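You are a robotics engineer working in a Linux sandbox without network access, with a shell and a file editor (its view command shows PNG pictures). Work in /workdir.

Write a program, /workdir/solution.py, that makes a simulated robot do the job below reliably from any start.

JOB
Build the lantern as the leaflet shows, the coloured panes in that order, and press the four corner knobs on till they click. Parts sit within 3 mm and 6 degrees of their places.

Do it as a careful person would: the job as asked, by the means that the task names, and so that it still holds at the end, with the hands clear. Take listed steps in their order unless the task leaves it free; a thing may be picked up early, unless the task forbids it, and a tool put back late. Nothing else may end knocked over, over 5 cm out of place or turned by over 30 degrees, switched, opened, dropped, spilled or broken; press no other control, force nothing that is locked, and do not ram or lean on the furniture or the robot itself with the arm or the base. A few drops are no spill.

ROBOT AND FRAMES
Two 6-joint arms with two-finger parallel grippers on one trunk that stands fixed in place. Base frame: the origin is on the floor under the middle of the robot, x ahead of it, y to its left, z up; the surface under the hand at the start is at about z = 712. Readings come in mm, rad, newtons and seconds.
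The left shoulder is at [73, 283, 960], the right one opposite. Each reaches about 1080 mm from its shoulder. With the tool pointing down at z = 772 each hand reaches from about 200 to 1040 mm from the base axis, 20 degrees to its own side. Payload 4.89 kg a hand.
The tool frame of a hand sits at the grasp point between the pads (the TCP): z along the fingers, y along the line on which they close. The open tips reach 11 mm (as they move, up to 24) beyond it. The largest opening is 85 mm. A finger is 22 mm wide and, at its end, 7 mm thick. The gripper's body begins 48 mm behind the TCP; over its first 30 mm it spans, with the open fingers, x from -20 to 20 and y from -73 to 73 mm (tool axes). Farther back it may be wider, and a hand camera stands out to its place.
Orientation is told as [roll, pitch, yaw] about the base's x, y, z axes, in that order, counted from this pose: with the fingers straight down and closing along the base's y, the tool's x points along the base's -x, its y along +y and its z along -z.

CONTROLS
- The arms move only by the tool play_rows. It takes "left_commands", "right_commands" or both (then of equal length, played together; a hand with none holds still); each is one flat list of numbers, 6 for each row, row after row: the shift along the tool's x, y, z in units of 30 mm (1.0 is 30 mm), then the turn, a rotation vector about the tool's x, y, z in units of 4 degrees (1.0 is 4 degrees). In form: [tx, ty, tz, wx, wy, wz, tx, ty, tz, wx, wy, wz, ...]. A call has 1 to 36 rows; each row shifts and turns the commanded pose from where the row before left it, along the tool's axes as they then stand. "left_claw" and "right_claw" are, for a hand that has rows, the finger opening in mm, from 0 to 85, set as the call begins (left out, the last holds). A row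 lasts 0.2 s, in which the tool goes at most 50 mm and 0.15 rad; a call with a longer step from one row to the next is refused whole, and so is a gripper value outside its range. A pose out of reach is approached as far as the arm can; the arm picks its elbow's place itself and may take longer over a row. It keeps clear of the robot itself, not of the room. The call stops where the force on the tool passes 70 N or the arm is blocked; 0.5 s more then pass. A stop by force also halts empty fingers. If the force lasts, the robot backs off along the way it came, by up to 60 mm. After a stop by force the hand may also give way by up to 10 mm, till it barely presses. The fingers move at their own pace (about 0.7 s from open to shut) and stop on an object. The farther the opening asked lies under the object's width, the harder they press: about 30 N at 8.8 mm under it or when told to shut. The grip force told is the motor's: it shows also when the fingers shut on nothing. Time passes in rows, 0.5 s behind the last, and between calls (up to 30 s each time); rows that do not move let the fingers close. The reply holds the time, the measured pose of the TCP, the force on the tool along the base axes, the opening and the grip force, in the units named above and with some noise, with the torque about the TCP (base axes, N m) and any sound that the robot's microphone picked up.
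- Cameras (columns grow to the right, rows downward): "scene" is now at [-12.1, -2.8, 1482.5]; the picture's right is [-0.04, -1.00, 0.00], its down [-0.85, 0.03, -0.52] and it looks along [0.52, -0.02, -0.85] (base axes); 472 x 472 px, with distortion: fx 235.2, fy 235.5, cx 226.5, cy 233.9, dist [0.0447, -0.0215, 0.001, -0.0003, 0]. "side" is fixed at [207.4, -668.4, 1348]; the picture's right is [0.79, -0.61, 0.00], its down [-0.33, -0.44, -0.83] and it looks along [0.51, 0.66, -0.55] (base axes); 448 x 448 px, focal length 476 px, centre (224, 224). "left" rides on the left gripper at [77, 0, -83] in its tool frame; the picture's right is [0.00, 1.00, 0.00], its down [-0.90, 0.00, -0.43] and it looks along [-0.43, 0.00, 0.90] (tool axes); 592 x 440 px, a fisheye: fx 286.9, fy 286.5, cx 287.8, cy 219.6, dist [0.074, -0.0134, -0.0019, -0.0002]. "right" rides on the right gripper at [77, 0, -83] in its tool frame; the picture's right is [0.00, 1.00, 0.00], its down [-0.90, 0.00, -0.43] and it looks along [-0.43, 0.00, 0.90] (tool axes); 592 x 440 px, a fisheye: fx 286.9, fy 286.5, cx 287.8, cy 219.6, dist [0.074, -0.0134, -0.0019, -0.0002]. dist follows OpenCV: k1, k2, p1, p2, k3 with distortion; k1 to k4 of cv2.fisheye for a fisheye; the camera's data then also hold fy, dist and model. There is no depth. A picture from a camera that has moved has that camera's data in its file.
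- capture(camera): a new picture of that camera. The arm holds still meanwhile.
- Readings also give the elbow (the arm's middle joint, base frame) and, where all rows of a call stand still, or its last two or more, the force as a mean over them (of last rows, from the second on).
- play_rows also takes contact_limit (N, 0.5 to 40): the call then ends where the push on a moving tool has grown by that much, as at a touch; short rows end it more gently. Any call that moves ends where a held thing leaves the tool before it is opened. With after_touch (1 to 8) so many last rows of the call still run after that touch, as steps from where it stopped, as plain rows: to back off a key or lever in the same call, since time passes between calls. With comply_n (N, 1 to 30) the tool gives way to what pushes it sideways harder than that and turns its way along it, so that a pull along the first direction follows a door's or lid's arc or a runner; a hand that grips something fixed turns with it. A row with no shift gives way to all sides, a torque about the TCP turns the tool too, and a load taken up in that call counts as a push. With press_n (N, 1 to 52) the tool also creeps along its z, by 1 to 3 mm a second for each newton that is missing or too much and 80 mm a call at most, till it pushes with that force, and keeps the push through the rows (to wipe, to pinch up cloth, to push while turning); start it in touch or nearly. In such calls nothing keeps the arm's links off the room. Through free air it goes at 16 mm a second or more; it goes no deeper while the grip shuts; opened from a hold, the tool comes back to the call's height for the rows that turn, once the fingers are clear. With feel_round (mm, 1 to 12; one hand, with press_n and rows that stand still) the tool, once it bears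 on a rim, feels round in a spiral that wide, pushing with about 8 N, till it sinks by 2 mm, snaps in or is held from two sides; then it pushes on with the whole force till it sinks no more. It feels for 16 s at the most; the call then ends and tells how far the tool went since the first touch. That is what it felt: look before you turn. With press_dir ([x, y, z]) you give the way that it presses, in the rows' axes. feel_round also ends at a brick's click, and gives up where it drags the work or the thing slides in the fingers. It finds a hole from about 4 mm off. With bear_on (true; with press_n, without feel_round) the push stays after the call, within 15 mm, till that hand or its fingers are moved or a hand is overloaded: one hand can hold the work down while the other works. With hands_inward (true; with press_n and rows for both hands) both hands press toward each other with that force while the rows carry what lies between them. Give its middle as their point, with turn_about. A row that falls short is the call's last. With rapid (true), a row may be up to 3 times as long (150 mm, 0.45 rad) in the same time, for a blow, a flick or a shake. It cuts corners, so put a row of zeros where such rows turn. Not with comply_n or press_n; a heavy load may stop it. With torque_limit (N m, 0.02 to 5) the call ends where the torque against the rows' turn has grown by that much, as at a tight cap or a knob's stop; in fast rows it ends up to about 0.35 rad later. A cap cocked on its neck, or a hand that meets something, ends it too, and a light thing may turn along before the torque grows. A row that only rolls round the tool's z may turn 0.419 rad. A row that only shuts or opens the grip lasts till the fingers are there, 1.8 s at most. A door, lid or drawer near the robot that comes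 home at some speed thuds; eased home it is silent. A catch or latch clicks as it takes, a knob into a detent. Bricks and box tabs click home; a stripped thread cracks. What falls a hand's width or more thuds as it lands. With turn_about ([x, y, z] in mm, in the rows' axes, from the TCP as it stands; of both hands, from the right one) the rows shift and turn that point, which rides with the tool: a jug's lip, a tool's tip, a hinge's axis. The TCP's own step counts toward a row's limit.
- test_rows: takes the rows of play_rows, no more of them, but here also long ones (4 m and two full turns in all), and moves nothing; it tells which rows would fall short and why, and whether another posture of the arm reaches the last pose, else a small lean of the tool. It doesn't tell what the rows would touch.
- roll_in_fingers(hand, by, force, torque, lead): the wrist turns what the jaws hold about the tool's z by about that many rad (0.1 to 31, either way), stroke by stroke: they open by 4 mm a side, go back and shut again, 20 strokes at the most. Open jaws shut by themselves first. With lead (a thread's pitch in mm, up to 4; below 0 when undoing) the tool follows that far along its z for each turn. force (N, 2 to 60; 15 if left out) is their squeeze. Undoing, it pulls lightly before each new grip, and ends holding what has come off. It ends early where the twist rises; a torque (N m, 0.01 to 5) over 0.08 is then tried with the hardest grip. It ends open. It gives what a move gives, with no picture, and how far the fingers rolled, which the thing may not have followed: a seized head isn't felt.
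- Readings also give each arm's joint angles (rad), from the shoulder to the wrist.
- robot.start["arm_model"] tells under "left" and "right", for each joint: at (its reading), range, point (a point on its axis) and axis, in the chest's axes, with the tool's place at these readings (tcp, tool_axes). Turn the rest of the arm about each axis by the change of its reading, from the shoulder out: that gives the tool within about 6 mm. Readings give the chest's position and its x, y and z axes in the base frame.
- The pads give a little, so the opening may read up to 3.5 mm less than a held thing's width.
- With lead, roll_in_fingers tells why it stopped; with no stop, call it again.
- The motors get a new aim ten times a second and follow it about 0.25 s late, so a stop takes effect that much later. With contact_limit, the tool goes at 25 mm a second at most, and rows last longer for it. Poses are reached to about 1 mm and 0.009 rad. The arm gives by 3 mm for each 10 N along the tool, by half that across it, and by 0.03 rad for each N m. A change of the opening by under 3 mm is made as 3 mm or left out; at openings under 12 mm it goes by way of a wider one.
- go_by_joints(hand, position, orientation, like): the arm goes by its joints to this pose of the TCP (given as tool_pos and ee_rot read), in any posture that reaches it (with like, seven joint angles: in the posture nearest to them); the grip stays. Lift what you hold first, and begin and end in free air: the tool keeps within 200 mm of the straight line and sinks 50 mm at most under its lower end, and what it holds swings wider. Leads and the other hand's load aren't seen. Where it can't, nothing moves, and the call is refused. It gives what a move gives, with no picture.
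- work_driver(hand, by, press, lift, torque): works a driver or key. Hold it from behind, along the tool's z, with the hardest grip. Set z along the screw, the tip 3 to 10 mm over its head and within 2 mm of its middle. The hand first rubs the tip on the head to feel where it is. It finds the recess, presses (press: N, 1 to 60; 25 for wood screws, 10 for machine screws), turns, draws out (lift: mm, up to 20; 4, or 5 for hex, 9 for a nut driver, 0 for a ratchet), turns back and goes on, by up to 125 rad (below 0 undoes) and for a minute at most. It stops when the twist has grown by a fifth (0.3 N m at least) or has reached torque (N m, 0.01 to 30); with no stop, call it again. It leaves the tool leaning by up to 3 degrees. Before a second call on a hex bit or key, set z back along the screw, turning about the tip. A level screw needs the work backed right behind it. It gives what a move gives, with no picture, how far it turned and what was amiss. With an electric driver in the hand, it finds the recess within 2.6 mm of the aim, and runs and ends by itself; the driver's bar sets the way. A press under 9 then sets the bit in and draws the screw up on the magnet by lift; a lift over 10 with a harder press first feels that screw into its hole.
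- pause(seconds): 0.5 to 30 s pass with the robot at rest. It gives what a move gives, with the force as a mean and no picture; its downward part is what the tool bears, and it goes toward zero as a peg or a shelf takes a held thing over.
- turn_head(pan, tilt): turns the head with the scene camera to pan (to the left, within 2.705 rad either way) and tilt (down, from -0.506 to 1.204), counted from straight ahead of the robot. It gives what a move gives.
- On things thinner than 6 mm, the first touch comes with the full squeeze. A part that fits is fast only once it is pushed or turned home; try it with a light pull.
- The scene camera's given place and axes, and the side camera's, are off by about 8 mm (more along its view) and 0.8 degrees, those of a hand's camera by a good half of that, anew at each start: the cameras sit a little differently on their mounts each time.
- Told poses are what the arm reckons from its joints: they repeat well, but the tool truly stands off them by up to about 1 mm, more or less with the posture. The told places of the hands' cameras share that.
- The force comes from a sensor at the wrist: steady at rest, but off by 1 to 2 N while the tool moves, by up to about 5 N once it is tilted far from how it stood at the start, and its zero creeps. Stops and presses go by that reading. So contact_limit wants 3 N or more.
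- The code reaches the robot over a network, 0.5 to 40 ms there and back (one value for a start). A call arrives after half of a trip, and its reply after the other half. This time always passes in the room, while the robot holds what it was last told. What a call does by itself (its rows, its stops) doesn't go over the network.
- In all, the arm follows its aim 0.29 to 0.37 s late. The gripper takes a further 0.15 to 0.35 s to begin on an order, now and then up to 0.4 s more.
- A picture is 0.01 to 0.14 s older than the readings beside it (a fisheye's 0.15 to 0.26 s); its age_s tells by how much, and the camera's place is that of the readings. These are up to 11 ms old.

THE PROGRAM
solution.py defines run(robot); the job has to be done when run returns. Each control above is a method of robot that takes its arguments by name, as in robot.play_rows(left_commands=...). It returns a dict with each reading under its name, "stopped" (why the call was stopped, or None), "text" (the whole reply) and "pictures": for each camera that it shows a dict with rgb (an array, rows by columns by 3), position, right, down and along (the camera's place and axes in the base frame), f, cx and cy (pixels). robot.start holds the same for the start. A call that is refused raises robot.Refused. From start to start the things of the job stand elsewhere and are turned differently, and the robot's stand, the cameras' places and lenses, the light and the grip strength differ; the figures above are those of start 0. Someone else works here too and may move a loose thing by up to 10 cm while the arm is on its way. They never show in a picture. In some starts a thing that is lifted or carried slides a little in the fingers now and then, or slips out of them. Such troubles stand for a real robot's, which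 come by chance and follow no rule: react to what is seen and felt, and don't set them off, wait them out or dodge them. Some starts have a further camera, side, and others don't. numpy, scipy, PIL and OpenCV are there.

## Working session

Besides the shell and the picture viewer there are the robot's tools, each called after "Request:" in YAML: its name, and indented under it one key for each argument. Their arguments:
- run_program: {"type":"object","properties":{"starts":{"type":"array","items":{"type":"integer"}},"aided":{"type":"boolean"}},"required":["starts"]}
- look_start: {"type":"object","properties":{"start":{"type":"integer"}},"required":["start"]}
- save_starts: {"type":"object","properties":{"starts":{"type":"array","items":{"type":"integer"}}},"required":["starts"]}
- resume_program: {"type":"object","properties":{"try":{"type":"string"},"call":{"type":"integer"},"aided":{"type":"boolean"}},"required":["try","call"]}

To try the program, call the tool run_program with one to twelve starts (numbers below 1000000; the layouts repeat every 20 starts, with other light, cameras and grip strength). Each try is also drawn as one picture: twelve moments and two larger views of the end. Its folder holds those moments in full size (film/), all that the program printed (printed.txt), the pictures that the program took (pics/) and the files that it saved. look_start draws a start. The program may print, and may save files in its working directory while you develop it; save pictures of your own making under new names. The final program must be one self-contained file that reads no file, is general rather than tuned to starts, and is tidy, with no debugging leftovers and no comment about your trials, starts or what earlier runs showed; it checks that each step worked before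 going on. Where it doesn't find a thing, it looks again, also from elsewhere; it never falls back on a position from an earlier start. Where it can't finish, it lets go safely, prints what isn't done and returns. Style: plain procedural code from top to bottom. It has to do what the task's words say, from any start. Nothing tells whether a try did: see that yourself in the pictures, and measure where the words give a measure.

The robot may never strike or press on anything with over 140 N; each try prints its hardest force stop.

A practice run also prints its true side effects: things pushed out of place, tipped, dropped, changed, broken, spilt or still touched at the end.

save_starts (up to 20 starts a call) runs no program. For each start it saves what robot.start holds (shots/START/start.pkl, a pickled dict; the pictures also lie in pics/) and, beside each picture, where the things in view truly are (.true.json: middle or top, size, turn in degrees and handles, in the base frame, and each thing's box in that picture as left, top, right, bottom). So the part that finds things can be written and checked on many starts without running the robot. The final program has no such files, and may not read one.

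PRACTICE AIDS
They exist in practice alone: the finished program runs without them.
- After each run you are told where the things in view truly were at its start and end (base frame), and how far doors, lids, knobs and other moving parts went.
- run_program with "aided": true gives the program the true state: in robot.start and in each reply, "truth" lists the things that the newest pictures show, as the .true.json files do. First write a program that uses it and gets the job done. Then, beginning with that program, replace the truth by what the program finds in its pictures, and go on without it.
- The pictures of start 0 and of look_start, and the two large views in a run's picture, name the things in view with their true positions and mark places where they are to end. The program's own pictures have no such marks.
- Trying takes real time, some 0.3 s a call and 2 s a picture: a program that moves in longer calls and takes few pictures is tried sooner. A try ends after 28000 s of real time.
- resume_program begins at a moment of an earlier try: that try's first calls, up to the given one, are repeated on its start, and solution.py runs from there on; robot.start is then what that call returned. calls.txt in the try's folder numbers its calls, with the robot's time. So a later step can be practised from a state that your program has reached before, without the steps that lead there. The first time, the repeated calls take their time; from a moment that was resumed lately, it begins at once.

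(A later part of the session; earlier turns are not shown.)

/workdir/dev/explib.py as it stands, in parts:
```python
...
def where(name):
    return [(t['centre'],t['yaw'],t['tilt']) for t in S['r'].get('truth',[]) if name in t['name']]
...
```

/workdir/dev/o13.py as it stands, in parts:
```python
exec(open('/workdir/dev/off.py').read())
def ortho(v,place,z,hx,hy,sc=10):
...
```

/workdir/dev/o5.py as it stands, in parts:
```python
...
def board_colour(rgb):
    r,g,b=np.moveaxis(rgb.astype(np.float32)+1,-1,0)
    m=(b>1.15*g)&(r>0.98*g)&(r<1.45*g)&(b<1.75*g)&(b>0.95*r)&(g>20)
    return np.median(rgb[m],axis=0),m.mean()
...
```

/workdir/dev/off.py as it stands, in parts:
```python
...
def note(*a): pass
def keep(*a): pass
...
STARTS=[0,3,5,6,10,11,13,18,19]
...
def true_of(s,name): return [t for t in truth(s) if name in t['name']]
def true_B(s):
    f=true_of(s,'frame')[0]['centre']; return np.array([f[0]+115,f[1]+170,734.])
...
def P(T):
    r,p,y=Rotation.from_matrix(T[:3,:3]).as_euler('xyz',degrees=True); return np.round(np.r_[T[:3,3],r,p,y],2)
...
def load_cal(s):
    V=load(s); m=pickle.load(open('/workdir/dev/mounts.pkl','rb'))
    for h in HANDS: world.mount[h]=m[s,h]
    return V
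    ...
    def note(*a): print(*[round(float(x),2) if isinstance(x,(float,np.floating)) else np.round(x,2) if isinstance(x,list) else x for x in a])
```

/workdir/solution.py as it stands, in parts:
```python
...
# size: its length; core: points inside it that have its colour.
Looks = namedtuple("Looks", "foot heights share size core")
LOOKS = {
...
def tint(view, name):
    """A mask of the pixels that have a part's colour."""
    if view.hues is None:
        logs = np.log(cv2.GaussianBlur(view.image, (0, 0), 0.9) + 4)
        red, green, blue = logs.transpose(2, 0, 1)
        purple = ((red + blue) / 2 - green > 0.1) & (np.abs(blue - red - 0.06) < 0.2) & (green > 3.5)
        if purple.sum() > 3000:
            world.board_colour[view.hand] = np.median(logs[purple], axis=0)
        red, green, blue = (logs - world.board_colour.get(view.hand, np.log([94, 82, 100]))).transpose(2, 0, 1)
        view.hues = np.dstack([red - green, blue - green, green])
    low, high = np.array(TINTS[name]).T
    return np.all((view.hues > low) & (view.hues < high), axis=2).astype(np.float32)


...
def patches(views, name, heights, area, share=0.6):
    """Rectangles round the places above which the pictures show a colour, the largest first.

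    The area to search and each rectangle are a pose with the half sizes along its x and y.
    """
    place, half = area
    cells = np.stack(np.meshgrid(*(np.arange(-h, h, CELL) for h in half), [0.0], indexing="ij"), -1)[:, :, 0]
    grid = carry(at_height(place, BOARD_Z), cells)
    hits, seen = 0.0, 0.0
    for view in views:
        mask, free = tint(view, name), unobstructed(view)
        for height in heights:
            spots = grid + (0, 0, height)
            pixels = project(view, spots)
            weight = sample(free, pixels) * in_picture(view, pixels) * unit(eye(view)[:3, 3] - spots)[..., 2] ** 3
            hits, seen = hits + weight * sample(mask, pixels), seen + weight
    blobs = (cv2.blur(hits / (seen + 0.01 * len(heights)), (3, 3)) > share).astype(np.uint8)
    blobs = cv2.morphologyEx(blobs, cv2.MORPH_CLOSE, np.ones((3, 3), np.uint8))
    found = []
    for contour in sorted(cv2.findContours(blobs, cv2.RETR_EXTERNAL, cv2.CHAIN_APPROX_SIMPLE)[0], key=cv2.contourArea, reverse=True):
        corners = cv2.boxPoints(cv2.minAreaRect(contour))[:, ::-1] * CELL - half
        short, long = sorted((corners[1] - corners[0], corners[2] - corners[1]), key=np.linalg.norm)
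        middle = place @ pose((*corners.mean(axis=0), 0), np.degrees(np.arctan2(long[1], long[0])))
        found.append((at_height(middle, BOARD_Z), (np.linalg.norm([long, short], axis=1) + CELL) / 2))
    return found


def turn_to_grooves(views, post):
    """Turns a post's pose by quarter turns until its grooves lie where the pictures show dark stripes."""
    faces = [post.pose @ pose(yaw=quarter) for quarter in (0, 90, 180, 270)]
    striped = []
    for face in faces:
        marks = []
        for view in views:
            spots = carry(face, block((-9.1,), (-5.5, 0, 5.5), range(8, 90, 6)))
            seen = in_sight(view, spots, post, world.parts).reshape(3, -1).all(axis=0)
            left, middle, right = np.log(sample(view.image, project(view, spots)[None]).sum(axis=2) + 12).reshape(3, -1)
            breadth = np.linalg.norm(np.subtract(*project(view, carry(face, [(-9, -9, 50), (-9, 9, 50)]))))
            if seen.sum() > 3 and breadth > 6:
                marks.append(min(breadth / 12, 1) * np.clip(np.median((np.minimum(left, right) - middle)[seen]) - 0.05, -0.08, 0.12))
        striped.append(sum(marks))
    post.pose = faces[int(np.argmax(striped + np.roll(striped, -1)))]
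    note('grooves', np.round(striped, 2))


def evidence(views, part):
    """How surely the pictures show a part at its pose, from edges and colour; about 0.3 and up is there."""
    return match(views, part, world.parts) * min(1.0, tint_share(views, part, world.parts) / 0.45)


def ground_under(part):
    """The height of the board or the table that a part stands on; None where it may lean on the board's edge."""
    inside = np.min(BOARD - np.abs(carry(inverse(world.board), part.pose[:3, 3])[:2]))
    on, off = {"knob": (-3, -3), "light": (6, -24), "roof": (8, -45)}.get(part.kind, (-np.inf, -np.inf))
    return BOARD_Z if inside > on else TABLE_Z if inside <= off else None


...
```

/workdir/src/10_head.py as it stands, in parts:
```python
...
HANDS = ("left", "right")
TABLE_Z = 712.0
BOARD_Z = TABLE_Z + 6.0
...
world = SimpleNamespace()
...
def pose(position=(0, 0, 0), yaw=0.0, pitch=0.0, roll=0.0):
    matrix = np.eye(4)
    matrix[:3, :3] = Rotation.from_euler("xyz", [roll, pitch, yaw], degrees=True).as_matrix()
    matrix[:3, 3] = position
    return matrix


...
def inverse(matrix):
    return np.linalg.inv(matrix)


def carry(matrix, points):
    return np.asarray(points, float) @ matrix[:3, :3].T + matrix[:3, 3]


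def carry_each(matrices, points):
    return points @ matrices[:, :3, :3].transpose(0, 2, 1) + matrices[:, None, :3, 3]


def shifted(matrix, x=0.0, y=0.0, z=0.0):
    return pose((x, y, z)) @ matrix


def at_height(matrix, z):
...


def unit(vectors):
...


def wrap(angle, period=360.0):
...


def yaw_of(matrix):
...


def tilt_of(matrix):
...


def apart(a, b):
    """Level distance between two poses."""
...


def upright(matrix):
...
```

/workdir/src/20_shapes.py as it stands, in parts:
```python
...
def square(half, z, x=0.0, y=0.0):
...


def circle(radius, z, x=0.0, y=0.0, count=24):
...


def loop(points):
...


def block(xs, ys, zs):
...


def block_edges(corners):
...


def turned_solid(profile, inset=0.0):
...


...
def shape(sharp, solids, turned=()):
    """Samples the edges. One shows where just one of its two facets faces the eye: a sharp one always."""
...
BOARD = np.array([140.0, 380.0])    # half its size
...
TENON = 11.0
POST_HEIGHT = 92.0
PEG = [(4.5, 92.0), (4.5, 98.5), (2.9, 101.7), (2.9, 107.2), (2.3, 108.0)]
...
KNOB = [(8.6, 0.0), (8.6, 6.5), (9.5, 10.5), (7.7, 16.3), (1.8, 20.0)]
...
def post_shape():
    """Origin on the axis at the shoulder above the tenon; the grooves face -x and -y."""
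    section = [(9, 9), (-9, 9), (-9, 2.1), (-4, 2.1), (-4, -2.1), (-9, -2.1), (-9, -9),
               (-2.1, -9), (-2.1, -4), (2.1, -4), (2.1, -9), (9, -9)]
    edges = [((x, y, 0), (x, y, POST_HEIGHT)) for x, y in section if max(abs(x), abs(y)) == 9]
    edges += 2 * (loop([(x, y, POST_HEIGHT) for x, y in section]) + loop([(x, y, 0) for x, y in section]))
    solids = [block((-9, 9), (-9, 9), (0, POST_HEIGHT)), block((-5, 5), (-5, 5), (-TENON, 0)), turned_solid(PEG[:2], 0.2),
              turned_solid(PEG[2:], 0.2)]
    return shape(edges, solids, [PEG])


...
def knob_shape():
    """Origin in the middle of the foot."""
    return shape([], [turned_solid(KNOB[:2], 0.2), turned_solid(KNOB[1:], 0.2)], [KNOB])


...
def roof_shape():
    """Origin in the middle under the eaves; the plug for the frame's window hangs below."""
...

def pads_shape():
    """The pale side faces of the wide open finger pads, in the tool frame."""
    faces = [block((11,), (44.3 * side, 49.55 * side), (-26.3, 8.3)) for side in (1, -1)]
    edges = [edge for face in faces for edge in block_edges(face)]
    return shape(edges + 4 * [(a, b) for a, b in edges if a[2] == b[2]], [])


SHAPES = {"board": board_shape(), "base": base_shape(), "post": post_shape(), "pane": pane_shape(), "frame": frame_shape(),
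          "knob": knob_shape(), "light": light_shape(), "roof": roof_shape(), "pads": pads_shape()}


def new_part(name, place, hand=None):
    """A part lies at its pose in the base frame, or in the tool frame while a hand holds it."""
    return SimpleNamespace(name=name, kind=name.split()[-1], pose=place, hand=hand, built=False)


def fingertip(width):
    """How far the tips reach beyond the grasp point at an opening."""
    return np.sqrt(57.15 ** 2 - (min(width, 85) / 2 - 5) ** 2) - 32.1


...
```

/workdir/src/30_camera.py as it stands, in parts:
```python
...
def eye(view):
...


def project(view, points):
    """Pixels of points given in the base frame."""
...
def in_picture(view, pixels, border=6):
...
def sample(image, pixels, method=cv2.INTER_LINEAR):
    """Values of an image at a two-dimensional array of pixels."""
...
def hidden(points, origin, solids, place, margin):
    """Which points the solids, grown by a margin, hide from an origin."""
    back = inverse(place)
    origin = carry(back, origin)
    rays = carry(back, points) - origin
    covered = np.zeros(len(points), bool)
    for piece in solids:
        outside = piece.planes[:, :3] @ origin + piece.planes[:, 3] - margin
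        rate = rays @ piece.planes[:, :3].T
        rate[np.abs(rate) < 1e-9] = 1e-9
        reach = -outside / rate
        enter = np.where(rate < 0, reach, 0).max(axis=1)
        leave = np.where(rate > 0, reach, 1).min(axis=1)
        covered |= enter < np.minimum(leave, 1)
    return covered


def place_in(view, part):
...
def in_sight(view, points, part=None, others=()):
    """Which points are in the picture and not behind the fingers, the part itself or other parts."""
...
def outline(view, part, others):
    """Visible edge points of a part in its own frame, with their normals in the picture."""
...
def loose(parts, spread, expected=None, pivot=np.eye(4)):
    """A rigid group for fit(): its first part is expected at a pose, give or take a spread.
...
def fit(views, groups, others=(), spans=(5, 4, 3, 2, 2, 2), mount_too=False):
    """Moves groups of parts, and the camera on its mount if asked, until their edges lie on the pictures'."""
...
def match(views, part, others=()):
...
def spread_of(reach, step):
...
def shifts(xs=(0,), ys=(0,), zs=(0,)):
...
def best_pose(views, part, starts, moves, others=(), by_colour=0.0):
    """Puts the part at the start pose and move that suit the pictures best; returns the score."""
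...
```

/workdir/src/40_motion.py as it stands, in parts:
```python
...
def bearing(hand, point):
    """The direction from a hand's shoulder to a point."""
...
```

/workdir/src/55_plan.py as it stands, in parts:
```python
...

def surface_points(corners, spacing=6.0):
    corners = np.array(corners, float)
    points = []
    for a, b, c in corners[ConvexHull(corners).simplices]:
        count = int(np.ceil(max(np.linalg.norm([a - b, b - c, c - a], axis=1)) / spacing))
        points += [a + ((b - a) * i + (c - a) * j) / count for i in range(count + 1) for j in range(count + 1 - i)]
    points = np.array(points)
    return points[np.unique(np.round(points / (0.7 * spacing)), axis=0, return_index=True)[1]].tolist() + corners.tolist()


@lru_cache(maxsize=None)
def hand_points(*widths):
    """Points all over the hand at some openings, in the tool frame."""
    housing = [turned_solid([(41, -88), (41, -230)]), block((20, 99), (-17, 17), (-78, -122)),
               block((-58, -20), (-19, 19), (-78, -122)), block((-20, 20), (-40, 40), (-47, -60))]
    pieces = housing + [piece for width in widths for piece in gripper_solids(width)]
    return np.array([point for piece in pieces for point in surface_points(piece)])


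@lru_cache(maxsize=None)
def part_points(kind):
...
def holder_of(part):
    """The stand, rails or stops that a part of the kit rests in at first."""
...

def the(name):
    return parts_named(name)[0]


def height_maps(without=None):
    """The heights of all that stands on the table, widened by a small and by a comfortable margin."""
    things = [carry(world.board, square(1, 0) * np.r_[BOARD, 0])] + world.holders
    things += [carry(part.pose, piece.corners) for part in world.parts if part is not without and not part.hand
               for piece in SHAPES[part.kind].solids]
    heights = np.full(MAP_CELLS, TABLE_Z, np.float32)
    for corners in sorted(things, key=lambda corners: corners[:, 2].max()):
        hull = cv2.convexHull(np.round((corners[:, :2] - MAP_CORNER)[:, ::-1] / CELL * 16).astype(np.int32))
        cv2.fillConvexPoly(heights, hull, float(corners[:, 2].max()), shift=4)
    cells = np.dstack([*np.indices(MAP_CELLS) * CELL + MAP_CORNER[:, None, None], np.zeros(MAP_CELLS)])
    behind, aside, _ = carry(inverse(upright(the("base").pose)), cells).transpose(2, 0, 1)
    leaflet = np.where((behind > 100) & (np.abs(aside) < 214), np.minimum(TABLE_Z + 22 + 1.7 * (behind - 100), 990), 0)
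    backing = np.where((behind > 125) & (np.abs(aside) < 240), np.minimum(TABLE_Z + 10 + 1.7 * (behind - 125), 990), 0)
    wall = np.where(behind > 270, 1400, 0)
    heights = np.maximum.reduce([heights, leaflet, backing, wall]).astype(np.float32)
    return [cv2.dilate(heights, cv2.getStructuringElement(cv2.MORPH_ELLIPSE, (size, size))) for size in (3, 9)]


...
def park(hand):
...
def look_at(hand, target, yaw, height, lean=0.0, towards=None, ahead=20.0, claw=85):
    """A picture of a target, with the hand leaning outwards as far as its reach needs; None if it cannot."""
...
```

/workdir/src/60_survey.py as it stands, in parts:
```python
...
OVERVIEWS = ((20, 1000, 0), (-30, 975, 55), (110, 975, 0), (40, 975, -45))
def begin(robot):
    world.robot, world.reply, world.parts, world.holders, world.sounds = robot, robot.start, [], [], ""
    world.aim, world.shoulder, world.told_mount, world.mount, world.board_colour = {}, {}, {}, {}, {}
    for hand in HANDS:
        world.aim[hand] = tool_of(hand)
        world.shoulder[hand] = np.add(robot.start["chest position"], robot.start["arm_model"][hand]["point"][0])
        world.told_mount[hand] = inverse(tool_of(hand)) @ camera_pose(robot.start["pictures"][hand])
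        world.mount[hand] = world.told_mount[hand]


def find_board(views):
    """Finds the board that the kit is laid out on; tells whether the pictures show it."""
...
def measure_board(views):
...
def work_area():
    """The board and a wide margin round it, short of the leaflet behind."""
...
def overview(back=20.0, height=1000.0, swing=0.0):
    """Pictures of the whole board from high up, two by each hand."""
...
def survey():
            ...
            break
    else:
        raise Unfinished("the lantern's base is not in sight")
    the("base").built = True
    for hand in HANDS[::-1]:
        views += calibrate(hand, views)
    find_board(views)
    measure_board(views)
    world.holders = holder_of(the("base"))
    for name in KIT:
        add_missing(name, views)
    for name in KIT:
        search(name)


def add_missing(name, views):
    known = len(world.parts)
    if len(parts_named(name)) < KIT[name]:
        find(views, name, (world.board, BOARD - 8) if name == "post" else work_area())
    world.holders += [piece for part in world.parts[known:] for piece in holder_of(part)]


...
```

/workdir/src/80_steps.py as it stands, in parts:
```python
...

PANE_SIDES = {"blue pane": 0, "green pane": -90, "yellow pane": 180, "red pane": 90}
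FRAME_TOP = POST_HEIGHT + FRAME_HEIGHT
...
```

View /workdir/view/a.png

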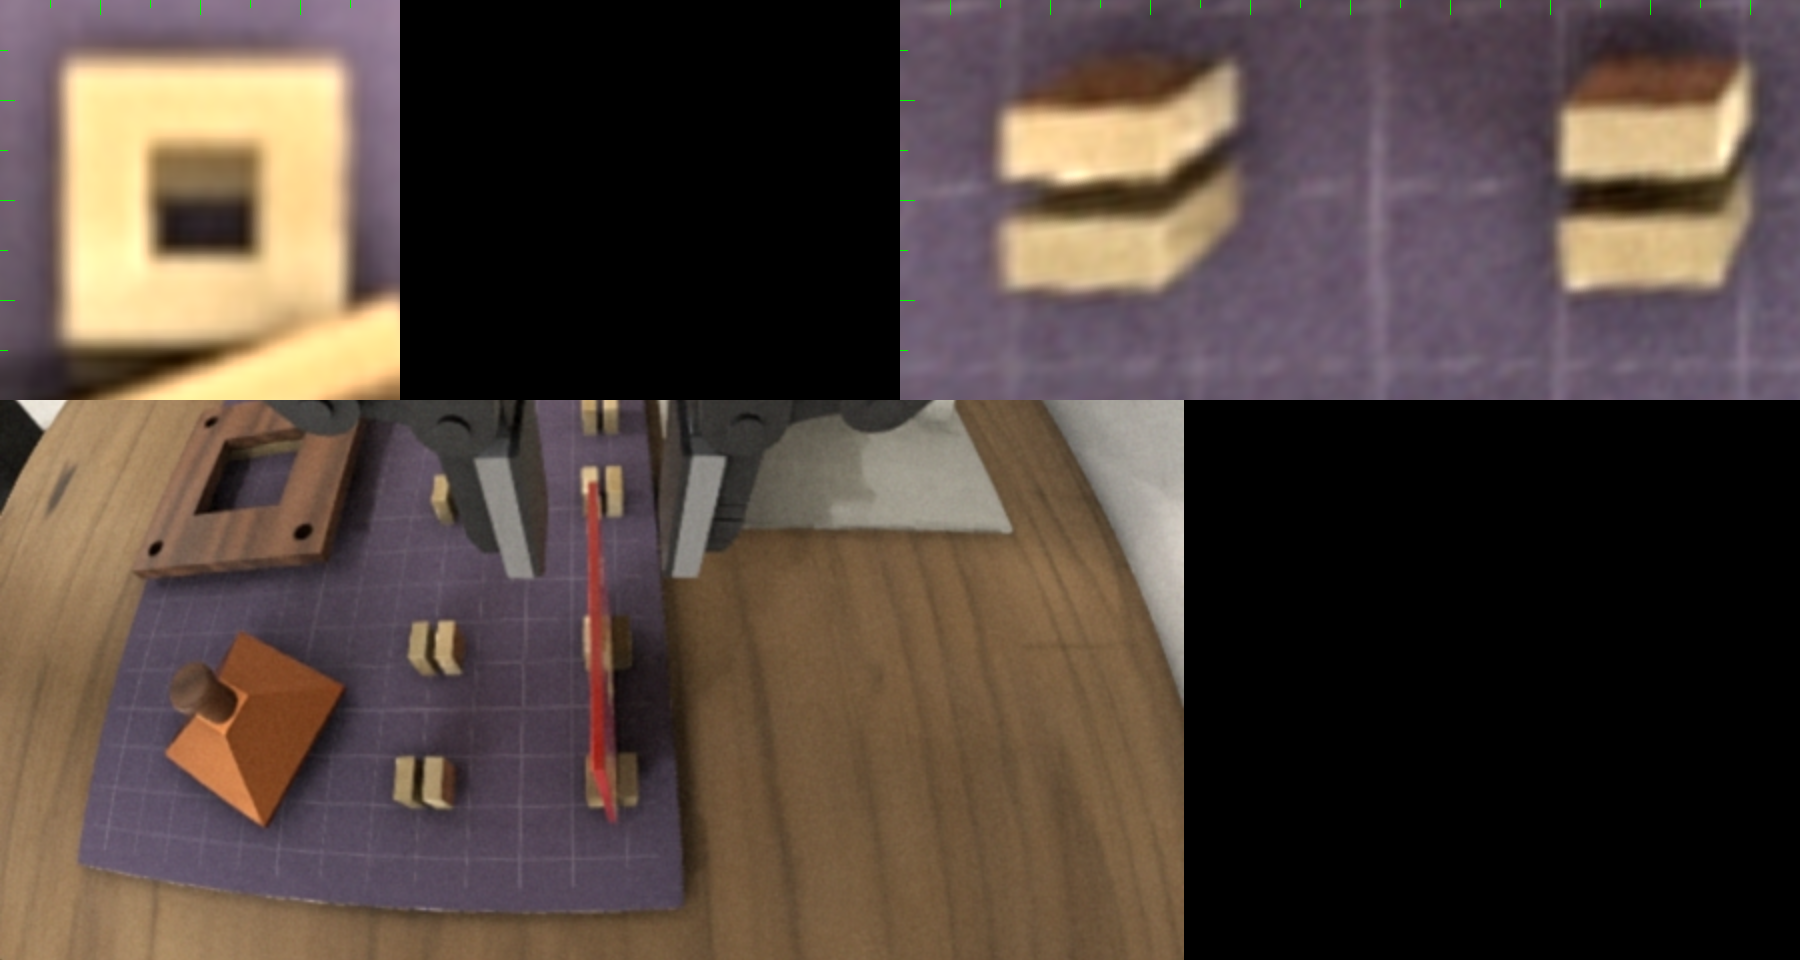

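```bash
cd /workdir; cp -r src /tmp/src_018; cat > dev/ed.py <<'E'
def sub(f,a,b):
    f='/workdir/src/'+f; s=open(f).read(); assert s.count(a)==1,(f,a,s.count(a)); open(f,'w').write(s.replace(a,b))
def cut(f,start,end,b):
    """replace from start up to (not including) end"""
    f='/workdir/src/'+f; s=open(f).read(); assert s.count(start)==1,(f,start,s.count(start))
    i=s.index(start); j=s.index(end,i+1) if end else len(s); open(f,'w').write(s[:i]+b+s[j:])
E
python3 - <<'E'
exec(open('/workdir/dev/ed.py').read())
sub('20_shapes.py','''    solids = [block((-9, 9), (-9, 9), (0, POST_HEIGHT)), block((-5, 5), (-5, 5), (-TENON, 0)), turned_solid(PEG[:2], 0.2),
              turned_solid(PEG[2:], 0.2)]
    return shape(edges, solids, [PEG])''','''    tenon = block((-5, 5), (-5, 5), (-TENON, 0))
    solids = [block((-9, 9), (-9, 9), (0, POST_HEIGHT)), tenon, turned_solid(PEG[:2], 0.2), turned_solid(PEG[2:], 0.2)]
    return shape(edges + block_edges(tenon) + loop(square(5, -TENON)), solids, [PEG])''')
sub('20_shapes.py','''    return shape([], [turned_solid(KNOB[:2], 0.2), turned_solid(KNOB[1:], 0.2)], [KNOB])''',
'''    foot = 2 * loop(circle(8.4, -0.1)) + 3 * loop(circle(3.2, -0.1))
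    return shape(foot, [turned_solid(KNOB[:2], 0.2), turned_solid(KNOB[1:], 0.2)], [KNOB])''')
sub('20_shapes.py','''def pads_shape():''','''def holder_shape(blocks, more_edges=()):
    """The origin is that of the part that rests in the holder."""
    return shape([edge for corners in blocks for edge in block_edges(corners)] + list(more_edges), blocks)


def pads_shape():''')
sub('20_shapes.py','''"roof": roof_shape(), "pads": pads_shape()}''','''"roof": roof_shape(), "pads": pads_shape(),
          "stand": holder_shape([block((-14, 14), (-14, 14), (-12, 0))], 2 * loop(square(5.6, 0))),
          "rack": holder_shape([block((20 * x, 36 * x), (2 * y, 9 * y), (0, 20)) for x, y, _ in square(1, 0)]),
          "rails": holder_shape([block((-62, 62), (26 * y, 34 * y), (-8, -0.5)) for y in (1, -1)]),
          "stops": holder_shape([block((48 * x, 72 * x), (48 * y, 72 * y), (-16, -4)) for x, y, _ in square(1, 0)])}
HOLDERS = {"post": "stand", "pane": "rack", "frame": "rails", "base": "stops"}''')
sub('20_shapes.py','hand=hand, built=False)','hand=hand, built=False, holder=None)')
cut('55_plan.py','def surface_points(','@lru_cache(maxsize=None)\ndef hand_points','')
cut('55_plan.py','@lru_cache(maxsize=None)\ndef part_points','def the(name)','')
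sub('20_shapes.py','''def new_part(''','''def surface_points(corners, spacing=6.0):
    corners = np.array(corners, float)
    points = []
    for a, b, c in corners[ConvexHull(corners).simplices]:
        count = int(np.ceil(max(np.linalg.norm([a - b, b - c, c - a], axis=1)) / spacing))
        points += [a + ((b - a) * i + (c - a) * j) / count for i in range(count + 1) for j in range(count + 1 - i)]
    points = np.array(points)
    return points[np.unique(np.round(points / (0.7 * spacing)), axis=0, return_index=True)[1]].tolist() + corners.tolist()


@lru_cache(maxsize=None)
def part_points(kind):
    return np.array([point for piece in SHAPES[kind].solids for point in surface_points(piece.corners)])


def middle_of(kind):
    return (part_points(kind).min(axis=0) + part_points(kind).max(axis=0)) / 2


def new_part(''')
sub('20_shapes.py','''def fingertip(width):''','''def has_fallen(part):
    return tilt_of(part.pose) > 30


def fingertip(width):''')
# faster hiding: one bounding test per part
sub('30_camera.py','''    covered = np.zeros(len(points), bool)
    for piece in solids:
''','''    covered = np.zeros(len(points), bool)
    for piece in solids:
        if np.all(np.linalg.norm(np.cross(piece.middle - origin, rays), axis=1) > (piece.radius + 2 * margin) * np.linalg.norm(rays, axis=1)):
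            continue
''') if 0 else None
E
cat > src/50_find.py <<'E'
# ---------------------------------------------------------------- finding the parts

# Ranges of log(red / green), log(blue / green) and log(green), all relative to the purple board.
TINTS = {
    "board": ((-0.09, 0.08), (-0.13, 0.12), (-0.8, 0.7)),
    "base": ((0.15, 0.32), (-0.66, -0.33), (-0.6, 0.35)),
    "frame": ((0.12, 0.32), (-0.64, -0.30), (-0.6, 0.35)),
    "post": ((0.05, 0.28), (-0.85, -0.56), (-0.9, 1.0)),
    "knob": ((-0.08, 0.32), (-1.6, -0.74), (-0.9, 1.5)),
    "light": ((-0.22, -0.03), (-0.40, -0.14), (0.45, 2.0)),
    "roof": ((0.29, 0.70), (-1.3, -0.52), (-0.8, 1.5)),
    "red pane": ((0.62, 3.0), (-0.7, 0.3), (-1.8, 1.0)),
    "green pane": ((-3.0, -0.4), (-1.3, -0.45), (-0.8, 1.5)),
    "blue pane": ((-3.0, -0.2), (0.14, 2.0), (-1.2, 1.2)),
    "yellow pane": ((-0.05, 0.26), (-3.0, -1.05), (-0.2, 1.5)),
}

# foot: its origin's height above the board; heights and share: where and how surely its colour shows from above;
# size: its length; core: points inside it that have its colour.
Looks = namedtuple("Looks", "foot heights share size core")
LOOKS = {
    "base": Looks(16, (16,), 0.6, 130, block((-36, -26, 26, 36), (-36, -18, 0, 18, 36), (0,))),
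    "frame": Looks(8, (17,), 0.5, 120, square(36, 9) + square(54, 9) + circle(40, 9, count=12)),
    "post": Looks(12, (22, 34, 50, 80), 0.8, 18, block((-5, 5), (-5, 5), (15, 30, 45, 60, 75, 88))),
    "pane": Looks(0, (25, 75), 0.6, 85, block((-34, 34), (0,), (30, 55, 80)) + block(range(-39, 40, 6), (0,), (90,))),
    "roof": Looks(6, (14, 20), 0.5, 66, circle(26, 7, count=12) + circle(18, 14, count=12)),
    "light": Looks(0, (10, 17), 0.5, 38, circle(13, 17, count=12) + circle(10, 12, count=6)),
    "knob": Looks(0, (6, 12), 0.4, 17, circle(5, 11, count=8) + circle(3, 14, count=4)),
}

# How a part that was dropped may come to rest: tipped by these angles, and in how fine steps to try its heading.
TIPPED = {"post": ((90, 78, 102), 5), "pane": ((90, 76, 62, 48, 34), 6), "frame": ((0, 10, 20), 6),
          "knob": ((85, 107, 130, 151, 172), 24), "light": ((90, 135), 12), "roof": ((112, 95), 6)}
KIT = {"base": 1, "frame": 1, "blue pane": 1, "green pane": 1, "yellow pane": 1, "red pane": 1,
       "post": 4, "roof": 1, "light": 1, "knob": 4}
CELL = 2.0


def parts_named(name):
    return [part for part in world.parts if part.name == name]


def the(name):
    return parts_named(name)[0]


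def built_parts():
    return [part for part in world.parts if part.built]


def tint(view, name):
    """A mask of the pixels that have a part's colour."""
    if view.hues is None:
        logs = np.log(cv2.GaussianBlur(view.image, (0, 0), 0.9) + 4)
        red, green, blue = logs.transpose(2, 0, 1)
        purple = ((red + blue) / 2 - green > 0.1) & (np.abs(blue - red - 0.06) < 0.2) & (green > 3.5)
        if purple.sum() > 3000:
            world.board_colour[view.hand] = np.median(logs[purple], axis=0)
        red, green, blue = (logs - world.board_colour.get(view.hand, np.log([94, 82, 100]))).transpose(2, 0, 1)
        view.hues = np.dstack([red - green, blue - green, green])
    if name not in view.tints:
        low, high = np.array(TINTS[name]).T
        view.tints[name] = np.all((view.hues > low) & (view.hues < high), axis=2).astype(np.float32)
    return view.tints[name]


def tint_shares(views, part, moves, others=()):
    """How much of what should be seen of a part has its colour, after each of some moves in its own frame."""
    total, count = np.zeros(len(moves)), 0
    for view in views:
        place, core = place_in(view, part), np.array(LOOKS[part.kind].core, float)
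        core = core[in_sight(view, carry(place, core), None, [other for other in others if other is not part])]
        if len(core):
            total += sample(tint(view, part.name), project(view, carry_each(place @ np.array(moves), core))).sum(axis=1)
            count += len(core)
    return total / max(count, 6)


def tint_share(views, part, others=()):
    return tint_shares(views, part, [np.eye(4)], others)[0]


def evidence(views, part):
    """How surely the pictures show a part at its pose, from edges and colour; about 0.3 and up is there."""
    return match(views, part, world.parts) * min(1.0, tint_share(views, part, world.parts) / 0.45)


def unobstructed(view):
    """A mask of the pixels that show neither the fingers nor a known part that might hide another."""
    mask = np.ones(view.rgb.shape[:2], np.float32)
    obstacles = [carry(view.tool, piece.corners) for piece in view.fingers]
    obstacles += [carry(part.pose, piece.corners) for part in world.parts if not part.hand and part.kind not in ("base", "rails")
                  for piece in SHAPES[part.kind].solids]
    for corners in obstacles:
        cv2.fillConvexPoly(mask, cv2.convexHull(project(view, corners).astype(np.int32)), 0)
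    return mask


def patches(views, name, heights, area, share=0.6):
    """Rectangles round the places above which the pictures show a colour, the largest first.

    The area to search and each rectangle are a pose with the half sizes along its x and y.
    """
    place, half = area
    cells = np.stack(np.meshgrid(*(np.arange(-h, h, CELL) for h in half), [0.0], indexing="ij"), -1)[:, :, 0]
    grid = carry(at_height(place, BOARD_Z), cells)
    hits, seen = 0.0, 0.0
    for view in views:
        mask, free = tint(view, name), unobstructed(view)
        for height in heights:
            spots = grid + (0, 0, height)
            pixels = project(view, spots)
            weight = sample(free, pixels) * in_picture(view, pixels) * unit(eye(view)[:3, 3] - spots)[..., 2] ** 3
            hits, seen = hits + weight * sample(mask, pixels), seen + weight
    blobs = (cv2.blur(hits / (seen + 0.01 * len(heights)), (3, 3)) > share).astype(np.uint8)
    blobs = cv2.morphologyEx(blobs, cv2.MORPH_CLOSE, np.ones((3, 3), np.uint8))
    contours = cv2.findContours(blobs, cv2.RETR_EXTERNAL, cv2.CHAIN_APPROX_SIMPLE)[0]
    found = []
    for contour in sorted(contours, key=cv2.contourArea, reverse=True):
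        corners = cv2.boxPoints(cv2.minAreaRect(contour))[:, ::-1] * CELL - half
        short, long = sorted((corners[1] - corners[0], corners[2] - corners[1]), key=np.linalg.norm)
        middle = place @ pose((*corners.mean(axis=0), 0), np.degrees(np.arctan2(long[1], long[0])))
        found.append((at_height(middle, BOARD_Z), (np.linalg.norm([long, short], axis=1) + CELL) / 2))
    return found


def turn_to_grooves(views, post):
    """Turns a post's pose by quarter turns until its grooves lie where the pictures show dark stripes."""
    faces = [post.pose @ pose(yaw=quarter) for quarter in (0, 90, 180, 270)]
    striped = []
    for face in faces:
        marks = []
        for view in views:
            spots = carry(face, block((-9.1,), (-5.5, 0, 5.5), range(8, 90, 6)))
            seen = in_sight(view, spots, post, world.parts).reshape(3, -1).all(axis=0)
            left, middle, right = np.log(sample(view.image, project(view, spots)[None]).sum(axis=2) + 12).reshape(3, -1)
            breadth = np.linalg.norm(np.subtract(*project(view, carry(face, [(-9, -9, 50), (-9, 9, 50)]))))
            if seen.sum() > 3 and breadth > 8:
                darker = np.median((np.minimum(left, right) - middle)[seen])
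                marks.append(min(breadth / 12, 1) * np.clip(darker - 0.05, -0.08, 0.12))
        striped.append(sum(marks))
    post.pose = faces[int(np.argmax(striped + np.roll(striped, -1)))]
    note('grooves', np.round(striped, 2))


def inside_board(points):
    """How far points lie inside the board's outline."""
    return np.min(BOARD - np.abs(carry(inverse(world.board), points)[..., :2]), axis=-1)


def ground_under(part):
    """The height of the board or the table that a part stands on; None where it may lean on the board's edge."""
    inside = inside_board(part.pose[:3, 3])
    on, off = {"knob": (-3, -3), "light": (6, -24), "roof": (8, -45)}.get(part.kind, (-np.inf, -np.inf))
    return BOARD_Z if inside > on else TABLE_Z if inside <= off else None


def gap_under(kind, place):
    """How far a part at a pose is above the board and the table."""
    points = carry(place, part_points(kind))
    return float(np.min(points[:, 2] - np.where(inside_board(points) > 0, BOARD_Z, TABLE_Z)))


def laid(kind, spot, heading, tipped, sideways=False):
    """The pose of a part that is tipped towards a heading and rests with its middle over a spot."""
    attitude = pose(yaw=heading, pitch=tipped) @ pose(yaw=90 if kind == "pane" else 0) @ pose(pitch=90 * sideways)
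    place = pose(spot) @ attitude @ pose(-middle_of(kind))
    return shifted(place, z=-gap_under(kind, place))


def fallen_poses(kind, spot):
    angles, step = TIPPED[kind]
    return [laid(kind, spot, heading, angle, sideways) for sideways in {False, kind == "pane"}
            for angle in angles for heading in range(0, 360, step)]


def upright_poses(part):
    if part.kind == "pane":
        return [upright(part.pose) @ pose(roll=lean) for lean in (-2, -1, 0, 1, 2)]
    return [part.pose @ pose(yaw=turn) for turn in (range(0, 90, 6) if part.kind == "roof" else (0,))]


def coloured_poses(views, name, starts, reach):
    """The hundred start poses that, shifted within some reach, lie best on the pixels of the part's colour."""
    kind = name.split()[-1]
    points = part_points(kind)[np.random.default_rng(0).choice(len(part_points(kind)), 50)]
    points += 0.1 * (middle_of(kind) - points)
    moves = shifts(spread_of(reach, reach / 6), spread_of(reach, reach / 6))
    maps = [cv2.GaussianBlur(np.where(unobstructed(view) > 0, tint(view, name), np.float32(0.5)), (0, 0), 2) for view in views]
    ranked = []
    for start in starts:
        spots = carry_each(moves @ start, points)
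        scores = sum(sample(image, project(view, spots)).mean(axis=1) for view, image in zip(views, maps))
        ranked.append((scores.max(), moves[scores.argmax()] @ start))
    return [place for _, place in sorted(ranked, key=lambda item: -item[0])[:100]]


def refine(views, part):
    """Fits a part that is about at its pose, and stands it on the ground where it should; returns the evidence."""
    tilt = 8 if has_fallen(part) else {"light": 12, "roof": 8, "frame": 4, "knob": 3, "pane": 2}.get(part.kind, 1)
    fit(views, [loose([part], (5, 5, 2, tilt, tilt, 5), pivot=pose(middle_of(part.kind) * has_fallen(part)))], world.parts)
    ground = ground_under(part)
    if ground and part.kind not in ("base", "frame") and tilt_of(part.pose) < 8:
        level = at_height(upright(part.pose), ground + LOOKS[part.kind].foot)
        tilt = {"roof": 4, "pane": 2}.get(part.kind, 0.5)
        fit(views, [loose([part], (5, 5, 0.3, tilt, tilt, 5), level)], world.parts, spans=(3, 2, 2))
    return evidence(views, part)


def home_in(views, part, starts, reach):
    """Finds a part that lies within some reach of one of some poses; returns the evidence."""
    step = max(1.5, reach / 9)
    lifts = (-6, -3, 0) if part.kind in ("knob", "light", "roof") and len(starts) < 20 else (0,)
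    moves = shifts(spread_of(reach, step), spread_of(reach, step), lifts)
    guesses, results = [], []
    for start in starts:
        guesses.append((best_pose(views, part, [start], inverse(start) @ moves @ start, world.parts, 0.3), part.pose))
    for _, part.pose in sorted(guesses, key=lambda guess: -guess[0])[:3 + len(starts) // 20]:
        results.append((refine(views, part), part.pose))
    score, part.pose = max(results, key=lambda result: result[0])
    return score


def is_taken(part):
    """Whether a part's middle lies in, right beside or under a known one."""
    middle = carry(part.pose, np.mean(LOOKS[part.kind].core, axis=0))
    return any(hidden(middle[None], middle + (0, 0, 300), SHAPES[other.kind].solids, other.pose, 0 if has_fallen(part) else 3)[0]
               for other in world.parts if other.kind not in ("base", "rails") and not other.hand)


def give_holder(part):
    """Notes the stand, rack, rails or stops that an upright part of the kit rests in."""
    name = HOLDERS[part.kind]
    part.holder = next((holder for holder in parts_named(name) if apart(holder.pose, part.pose) < 20), None)
    if part.holder is None:
        yaw = yaw_of(the("base").pose if part.kind == "frame" else part.pose)
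        part.holder = new_part(name, at_height(pose(part.pose[:3, 3], yaw), BOARD_Z + LOOKS[part.kind].foot))
        world.parts.append(part.holder)


def adopt(found, least):
    """Adds the best supported of some parts to the known ones, as long as the kit has more of them."""
    for score, part in sorted(found, key=lambda item: -item[0]):
        if score > least and not is_taken(part) and len(parts_named(part.name)) < KIT[part.name]:
            note('found', part.name, round(score, 2), P(part.pose))
            world.parts.append(part)
            if part.kind in HOLDERS and tilt_of(part.pose) < 8:
                give_holder(part)


def find(views, name, area):
    """Finds the parts of a name that are still missing and stand upright in an area."""
    kind = name.split()[-1]
    foot, heights, share, size, core = LOOKS[kind]
    found = []
    for place, half in [patch for patch in patches(views, name, heights, area, share) if 0.3 < 2 * patch[1][0] / size < 3.2][:12]:
        yaw = yaw_of(place) if kind == "pane" else wrap(yaw_of(place if kind in ("base", "frame") else area[0]), 90)
        part = new_part(name, pose(place[:3, 3] + (0, 0, foot), yaw))
        near = [view for view in views if in_sight(view, carry(part.pose, core)).mean() > 0.4]
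        near = sorted(near, key=lambda view: np.linalg.norm(eye(view)[:3, 3] - part.pose[:3, 3]))[:3]
        if near:
            found.append((home_in(near, part, upright_poses(part), min(8 + abs(half[0] - size / 2), 26)), part))
    adopt(found, 0.27)


def stray_patches(views, name, area):
    """Patches of a part's colour that no known part explains and that are about as large as it."""
    kind = name.split()[-1]
    length = np.ptp(part_points(kind), axis=0).max()
    found = patches(views, name, (5, 14) if kind == "pane" else (10,), area, 0.5)
    return [(place, half) for place, half in found if 0.3 < 2 * half[0] / length < 2 and 2 * half[1] > 6][:3]


def find_fallen(views, name, area):
    """Finds a missing part in any attitude, from close pictures of a small area."""
    kind, found = name.split()[-1], []
    for place, half in stray_patches(views, name, area):
        part = new_part(name, pose(place[:3, 3]))
        starts = fallen_poses(kind, place[:3, 3])
        if kind in ("knob", "light", "roof"):
            starts += [laid(kind, place[:3, 3], heading, 0) for heading in range(0, 90, 6 if kind == "roof" else 90)]
        reach = 12 + abs(half[0] - np.ptp(part_points(kind), axis=0).max() / 2)
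        found.append((home_in(views, part, coloured_poses(views, name, starts, reach), 4.5), part))
        note('  stray', name, P(place)[:2], half, found[-1][0], P(part.pose), tilt_of(part.pose))
    adopt(found, 0.38)
E
python3 - <<'E'
exec(open('/workdir/dev/ed.py').read())
cut('55_plan.py','def the(name)','def height_maps','')
sub('55_plan.py',"np.r_[BOARD, 0])] + world.holders","np.r_[BOARD, 0])]")
sub('60_survey.py','world.parts, world.holders, world.sounds = robot, robot.start, [], [], ""','world.parts, world.sounds = robot, robot.start, [], ""')
sub('60_survey.py','''    world.holders = holder_of(the("base"))
''','''    stops = the("base").holder
    stops.pose = the("base").pose
''')
cut('60_survey.py','def add_missing',None,'''def is_missing(name):
    return len(parts_named(name)) < KIT[name]


def add_missing(name, views):
    if is_missing(name):
        find(views, name, (world.board, BOARD - 8) if name == "post" else work_area())


def nearest_hand(point):
    return min(HANDS, key=lambda hand: np.linalg.norm(point - world.shoulder[hand]))


def inspect(name, place):
    """Looks closely, from three sides, at a place where a part may lie in any attitude."""
    spot = at_height(place, BOARD_Z + 10)[:3, 3]
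    hand = nearest_hand(spot)
    yaws = [bearing(hand, spot) + swing for swing in (70, 0, -70)]
    views = [view for yaw in yaws if (view := look_at(hand, spot, yaw, 845, 8, yaw, 24))]
    for i, view in enumerate(views): keep(f'{name}_i{i}', view)
    if len(views) > 1:
        find_fallen(views, name, (pose(spot), np.array([130, 130])))


def search(name):
    """Looks over the table, from ever different places, until all parts of a name are known."""
    for stance in OVERVIEWS:
        if is_missing(name):
            for hand in HANDS:
                park(hand)
            views = overview(*stance)
            for i, view in enumerate(views): keep(f'{name}_o{i}', view)
            for other in KIT:
                add_missing(other, views)
            for place, _ in stray_patches(views, name, work_area()):
                if is_missing(name):
                    inspect(name, place)

''')
E
sed -n 1,60p dev/o6.py
```

```text
from off import *
OFF=dict(base=8,frame=-4.5,post=-48.5,pane=-45,roof=-20,light=-18,knob=-10)
for s in [int(a) for a in sys.argv[1:]] or STARTS:
    V=load_cal(s);B=true_B(s);world.board_yaw=0
    vs=[V[k] for k in('s0','s1','s2','s3','left0','right0')]
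    area=(pose(B+[-85,0,0]),np.array([245,520]));board=patches(vs,'board',(0,),area)[0];print(P(board[0])-np.r_[B,0,0,0],board[1]);DEBUG2.clear()
    t=time.time();DEBUG.clear();o=[]
    for n in KIT:
        find(vs,n,(board[0],board[1]-8) if n=='post' else area)
        if n=='post': [turn_to_grooves(vs,p) for p in world.parts if p.kind=='post']
        key=n.replace(' pane',' resin').replace('base','lantern base').replace('light','tea light').replace('post','lantern post')
        tr=true_of(s,key) or [dict(centre=B-[0,0,8],yaw=0,tilt=0)]
        got=[p for p in world.parts if p.name==n]
        err=[min(np.linalg.norm(carry(p.pose,(0,0,-OFF[p.kind]))-t_['centre']) for t_ in tr) for p in got]
        o.append(f"{n.split()[0]} "+' '.join(f"{sc:.2f}"+('' if any(p is g for g in got) else 'x') for m,sc,p in DEBUG if m==n and sc>.12)+f" e{max(err+[0]):.1f}"+(' MISSING' if len(got)<KIT[n] else ''))
    print(s,f'{time.time()-t:.0f}s','|'.join(o),[int(round(yaw_of(p.pose))) for p in sorted([p for p in world.parts if p.kind=='post'],key=lambda p:p.pose[0,3])])
    print('   ',*DEBUG2)
```

```bash
cd /workdir; cat > dev/o14.py <<'E'
exec(open('/workdir/dev/off.py').read())
OFF=dict(base=8,frame=-4.5,post=-48.5,pane=-45,roof=-20,light=-18,knob=-10)
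SC=[]
def note(*a):
    if a[0]=='found': SC.append(a[1:3])
for s in [int(a) for a in sys.argv[1:]] or STARTS:
    V=load_cal(s);B=true_B(s); SC.clear()
    vs=[V[k] for k in('s0','s1','s2','s3','left0','right0')]
    find_board(vs); measure_board(vs)
    t=time.time();o=[]
    for n in KIT:
        add_missing(n,vs)
        if n=='base': the('base').built=True
        key=n.replace(' pane',' resin').replace('base','lantern base').replace('light','tea light').replace('post','lantern post')
        tr=true_of(s,key) or [dict(centre=B-[0,0,8],yaw=0,tilt=0)]
        got=parts_named(n)
        err=[min(np.linalg.norm(carry(p.pose,(0,0,-OFF[p.kind]))-t_['centre']) for t_ in tr) for p in got]
        o.append(f"{n.split()[0]} {min([sc for m,sc in SC if m==n]+[9]):.2f} e{max(err+[0]):.1f}"+(' MISSING' if len(got)<KIT[n] else ''))
    print(s,f'{time.time()-t:.0f}s','|'.join(o))
    print('   strays',[(n,P(pl)[:2].round().tolist(),h.round().tolist()) for n in list(KIT)[1:] for pl,h in stray_patches(vs,n,work_area())])
E
python3 dev/o14.py
```

```text
0 12s base 0.77 e1.0|frame 0.79 e1.4|blue 0.62 e0.8|green 0.57 e1.2|yellow 0.71 e1.2|red 0.60 e1.2|post 0.48 e1.2|roof 0.67 e0.2|light 0.75 e2.2|knob 0.39 e2.2
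   strays [('frame', [708.0, -50.0], [67.0, 67.0]), ('frame', [821.0, 338.0], [59.0, 24.0]), ('frame', [823.0, 243.0], [29.0, 22.0]), ('post', [738.0, 364.0], [31.0, 31.0]), ('post', [817.0, 236.0], [40.0, 18.0]), ('post', [811.0, -300.0], [27.0, 8.0]), ('roof', [841.0, -196.0], [17.0, 4.0])]
3 10s base 0.74 e1.5|frame 0.80 e1.8|blue 0.65 e1.6|green 0.59 e1.1|yellow 0.70 e1.1|red 0.68 e1.7|post 0.49 e1.3|roof 0.70 e1.9|light 0.79 e1.3|knob 0.40 e2.2
   strays [('frame', [758.0, -201.0], [67.0, 67.0]), ('frame', [865.0, 126.0], [114.0, 29.0]), ('frame', [737.0, -683.0], [42.0, 25.0]), ('post', [872.0, 122.0], [48.0, 22.0]), ('post', [786.0, 208.0], [38.0, 19.0]), ('post', [850.0, 262.0], [23.0, 18.0])]
5 9s base 0.80 e0.8|frame 0.75 e1.9|blue 0.67 e1.6|green 0.58 e1.9|yellow 0.67 e1.6|red 0.47 e1.8|post 0.49 e2.9|roof 0.40 e3.6|light 0.82 e0.5|knob 0.60 e2.0
   strays [('frame', [707.0, -200.0], [68.0, 68.0]), ('frame', [818.0, 95.0], [73.0, 22.0]), ('frame', [816.0, 194.0], [50.0, 25.0]), ('blue pane', [737.0, -533.0], [41.0, 4.0]), ('green pane', [808.0, -375.0], [32.0, 6.0]), ('red pane', [816.0, -527.0], [52.0, 4.0]), ('post', [746.0, -650.0], [40.0, 18.0])]
6 9s base 0.73 e1.3|frame 0.60 e0.9|blue 0.59 e3.8|green 0.41 e2.6|yellow 0.58 e3.0|red 0.61 e4.9|post 0.44 e2.4|roof 0.55 e3.1|light 0.75 e2.0|knob 0.68 e2.3
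   strays [('frame', [605.0, -51.0], [67.0, 67.0]), ('frame', [718.0, 240.0], [73.0, 18.0]), ('frame', [721.0, 347.0], [28.0, 23.0]), ('roof', [737.0, -200.0], [19.0, 4.0])]
10 9s base 0.71 e0.7|frame 0.64 e1.2|blue 0.61 e1.7|green 0.51 e1.6|yellow 0.70 e1.4|red 0.60 e2.2|post 0.46 e2.1|roof 0.42 e4.0|light 0.76 e1.2|knob 0.38 e3.1
   strays [('frame', [656.0, -99.0], [68.0, 67.0]), ('frame', [772.0, 227.0], [113.0, 29.0]), ('frame', [782.0, -235.0], [26.0, 12.0]), ('post', [686.0, 310.0], [26.0, 26.0]), ('post', [772.0, 232.0], [19.0, 11.0]), ('roof', [790.0, -247.0], [16.0, 4.0]), ('light', [789.0, -298.0], [7.0, 4.0])]
11 9s base 0.75 e1.5|frame 0.63 e0.8|blue 0.56 e2.1|green 0.52 e3.3|yellow 0.60 e2.6|red 0.57 e3.2|post 0.43 e1.7|roof 0.54 e2.8|light 0.77 e1.3|knob 0.42 e3.0
   strays [('frame', [608.0, -51.0], [68.0, 67.0]), ('frame', [711.0, 336.0], [61.0, 36.0]), ('frame', [724.0, 218.0], [55.0, 22.0]), ('post', [725.0, 271.0], [64.0, 21.0]), ('post', [643.0, 354.0], [35.0, 22.0]), ('roof', [740.0, -196.0], [17.0, 4.0])]
13 8s base 0.78 e0.9|frame 0.68 e1.2|blue 0.68 e1.4|green 0.58 e1.3|yellow 0.71 e1.3|red 0.67 e1.6|post 0.50 e1.6|roof 0.61 e1.6|light 0.72 e0.8|knob 0.42 e3.2
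   strays [('frame', [757.0, -150.0], [67.0, 67.0]), ('frame', [877.0, -394.0], [26.0, 16.0]), ('frame', [882.0, -278.0], [22.0, 12.0]), ('post', [828.0, 305.0], [90.0, 48.0]), ('post', [865.0, 201.0], [79.0, 33.0]), ('post', [870.0, 93.0], [26.0, 16.0]), ('roof', [889.0, -296.0], [16.0, 5.0])]
18 9s base 0.78 e0.8|frame 0.72 e1.2|blue 0.65 e1.8|green 0.54 e1.4|yellow 0.71 e1.7|red 0.58 e2.0|post 0.49 e1.6|roof 0.61 e1.9|light 0.81 e0.4|knob 0.70 e2.0
   strays [('frame', [656.0, -101.0], [68.0, 67.0]), ('frame', [759.0, 224.0], [116.0, 36.0]), ('frame', [773.0, -342.0], [26.0, 20.0]), ('post', [650.0, -85.0], [56.0, 20.0]), ('post', [697.0, 362.0], [22.0, 6.0]), ('roof', [789.0, -245.0], [15.0, 4.0])]
19 10s base 0.65 e1.8|frame 0.61 e0.7|blue 0.58 e3.3|green 0.55 e3.6|yellow 0.58 e2.8|red 0.54 e4.2|post 0.41 e5.1|roof 0.55 e3.4|light 0.72 e1.5|knob 0.35 e3.2 MISSING
   strays [('frame', [656.0, -2.0], [67.0, 67.0]), ('frame', [772.0, -245.0], [23.0, 21.0]), ('frame', [695.0, 390.0], [29.0, 14.0]), ('blue pane', [681.0, -336.0], [42.0, 3.0]), ('red pane', [762.0, -333.0], [49.0, 3.0]), ('post', [654.0, 10.0], [61.0, 22.0]), ('post', [772.0, -241.0], [23.0, 21.0]), ('roof', [789.0, -145.0], [15.0, 4.0]), ('knob', [743.0, 417.0], [14.0, 11.0])]
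```

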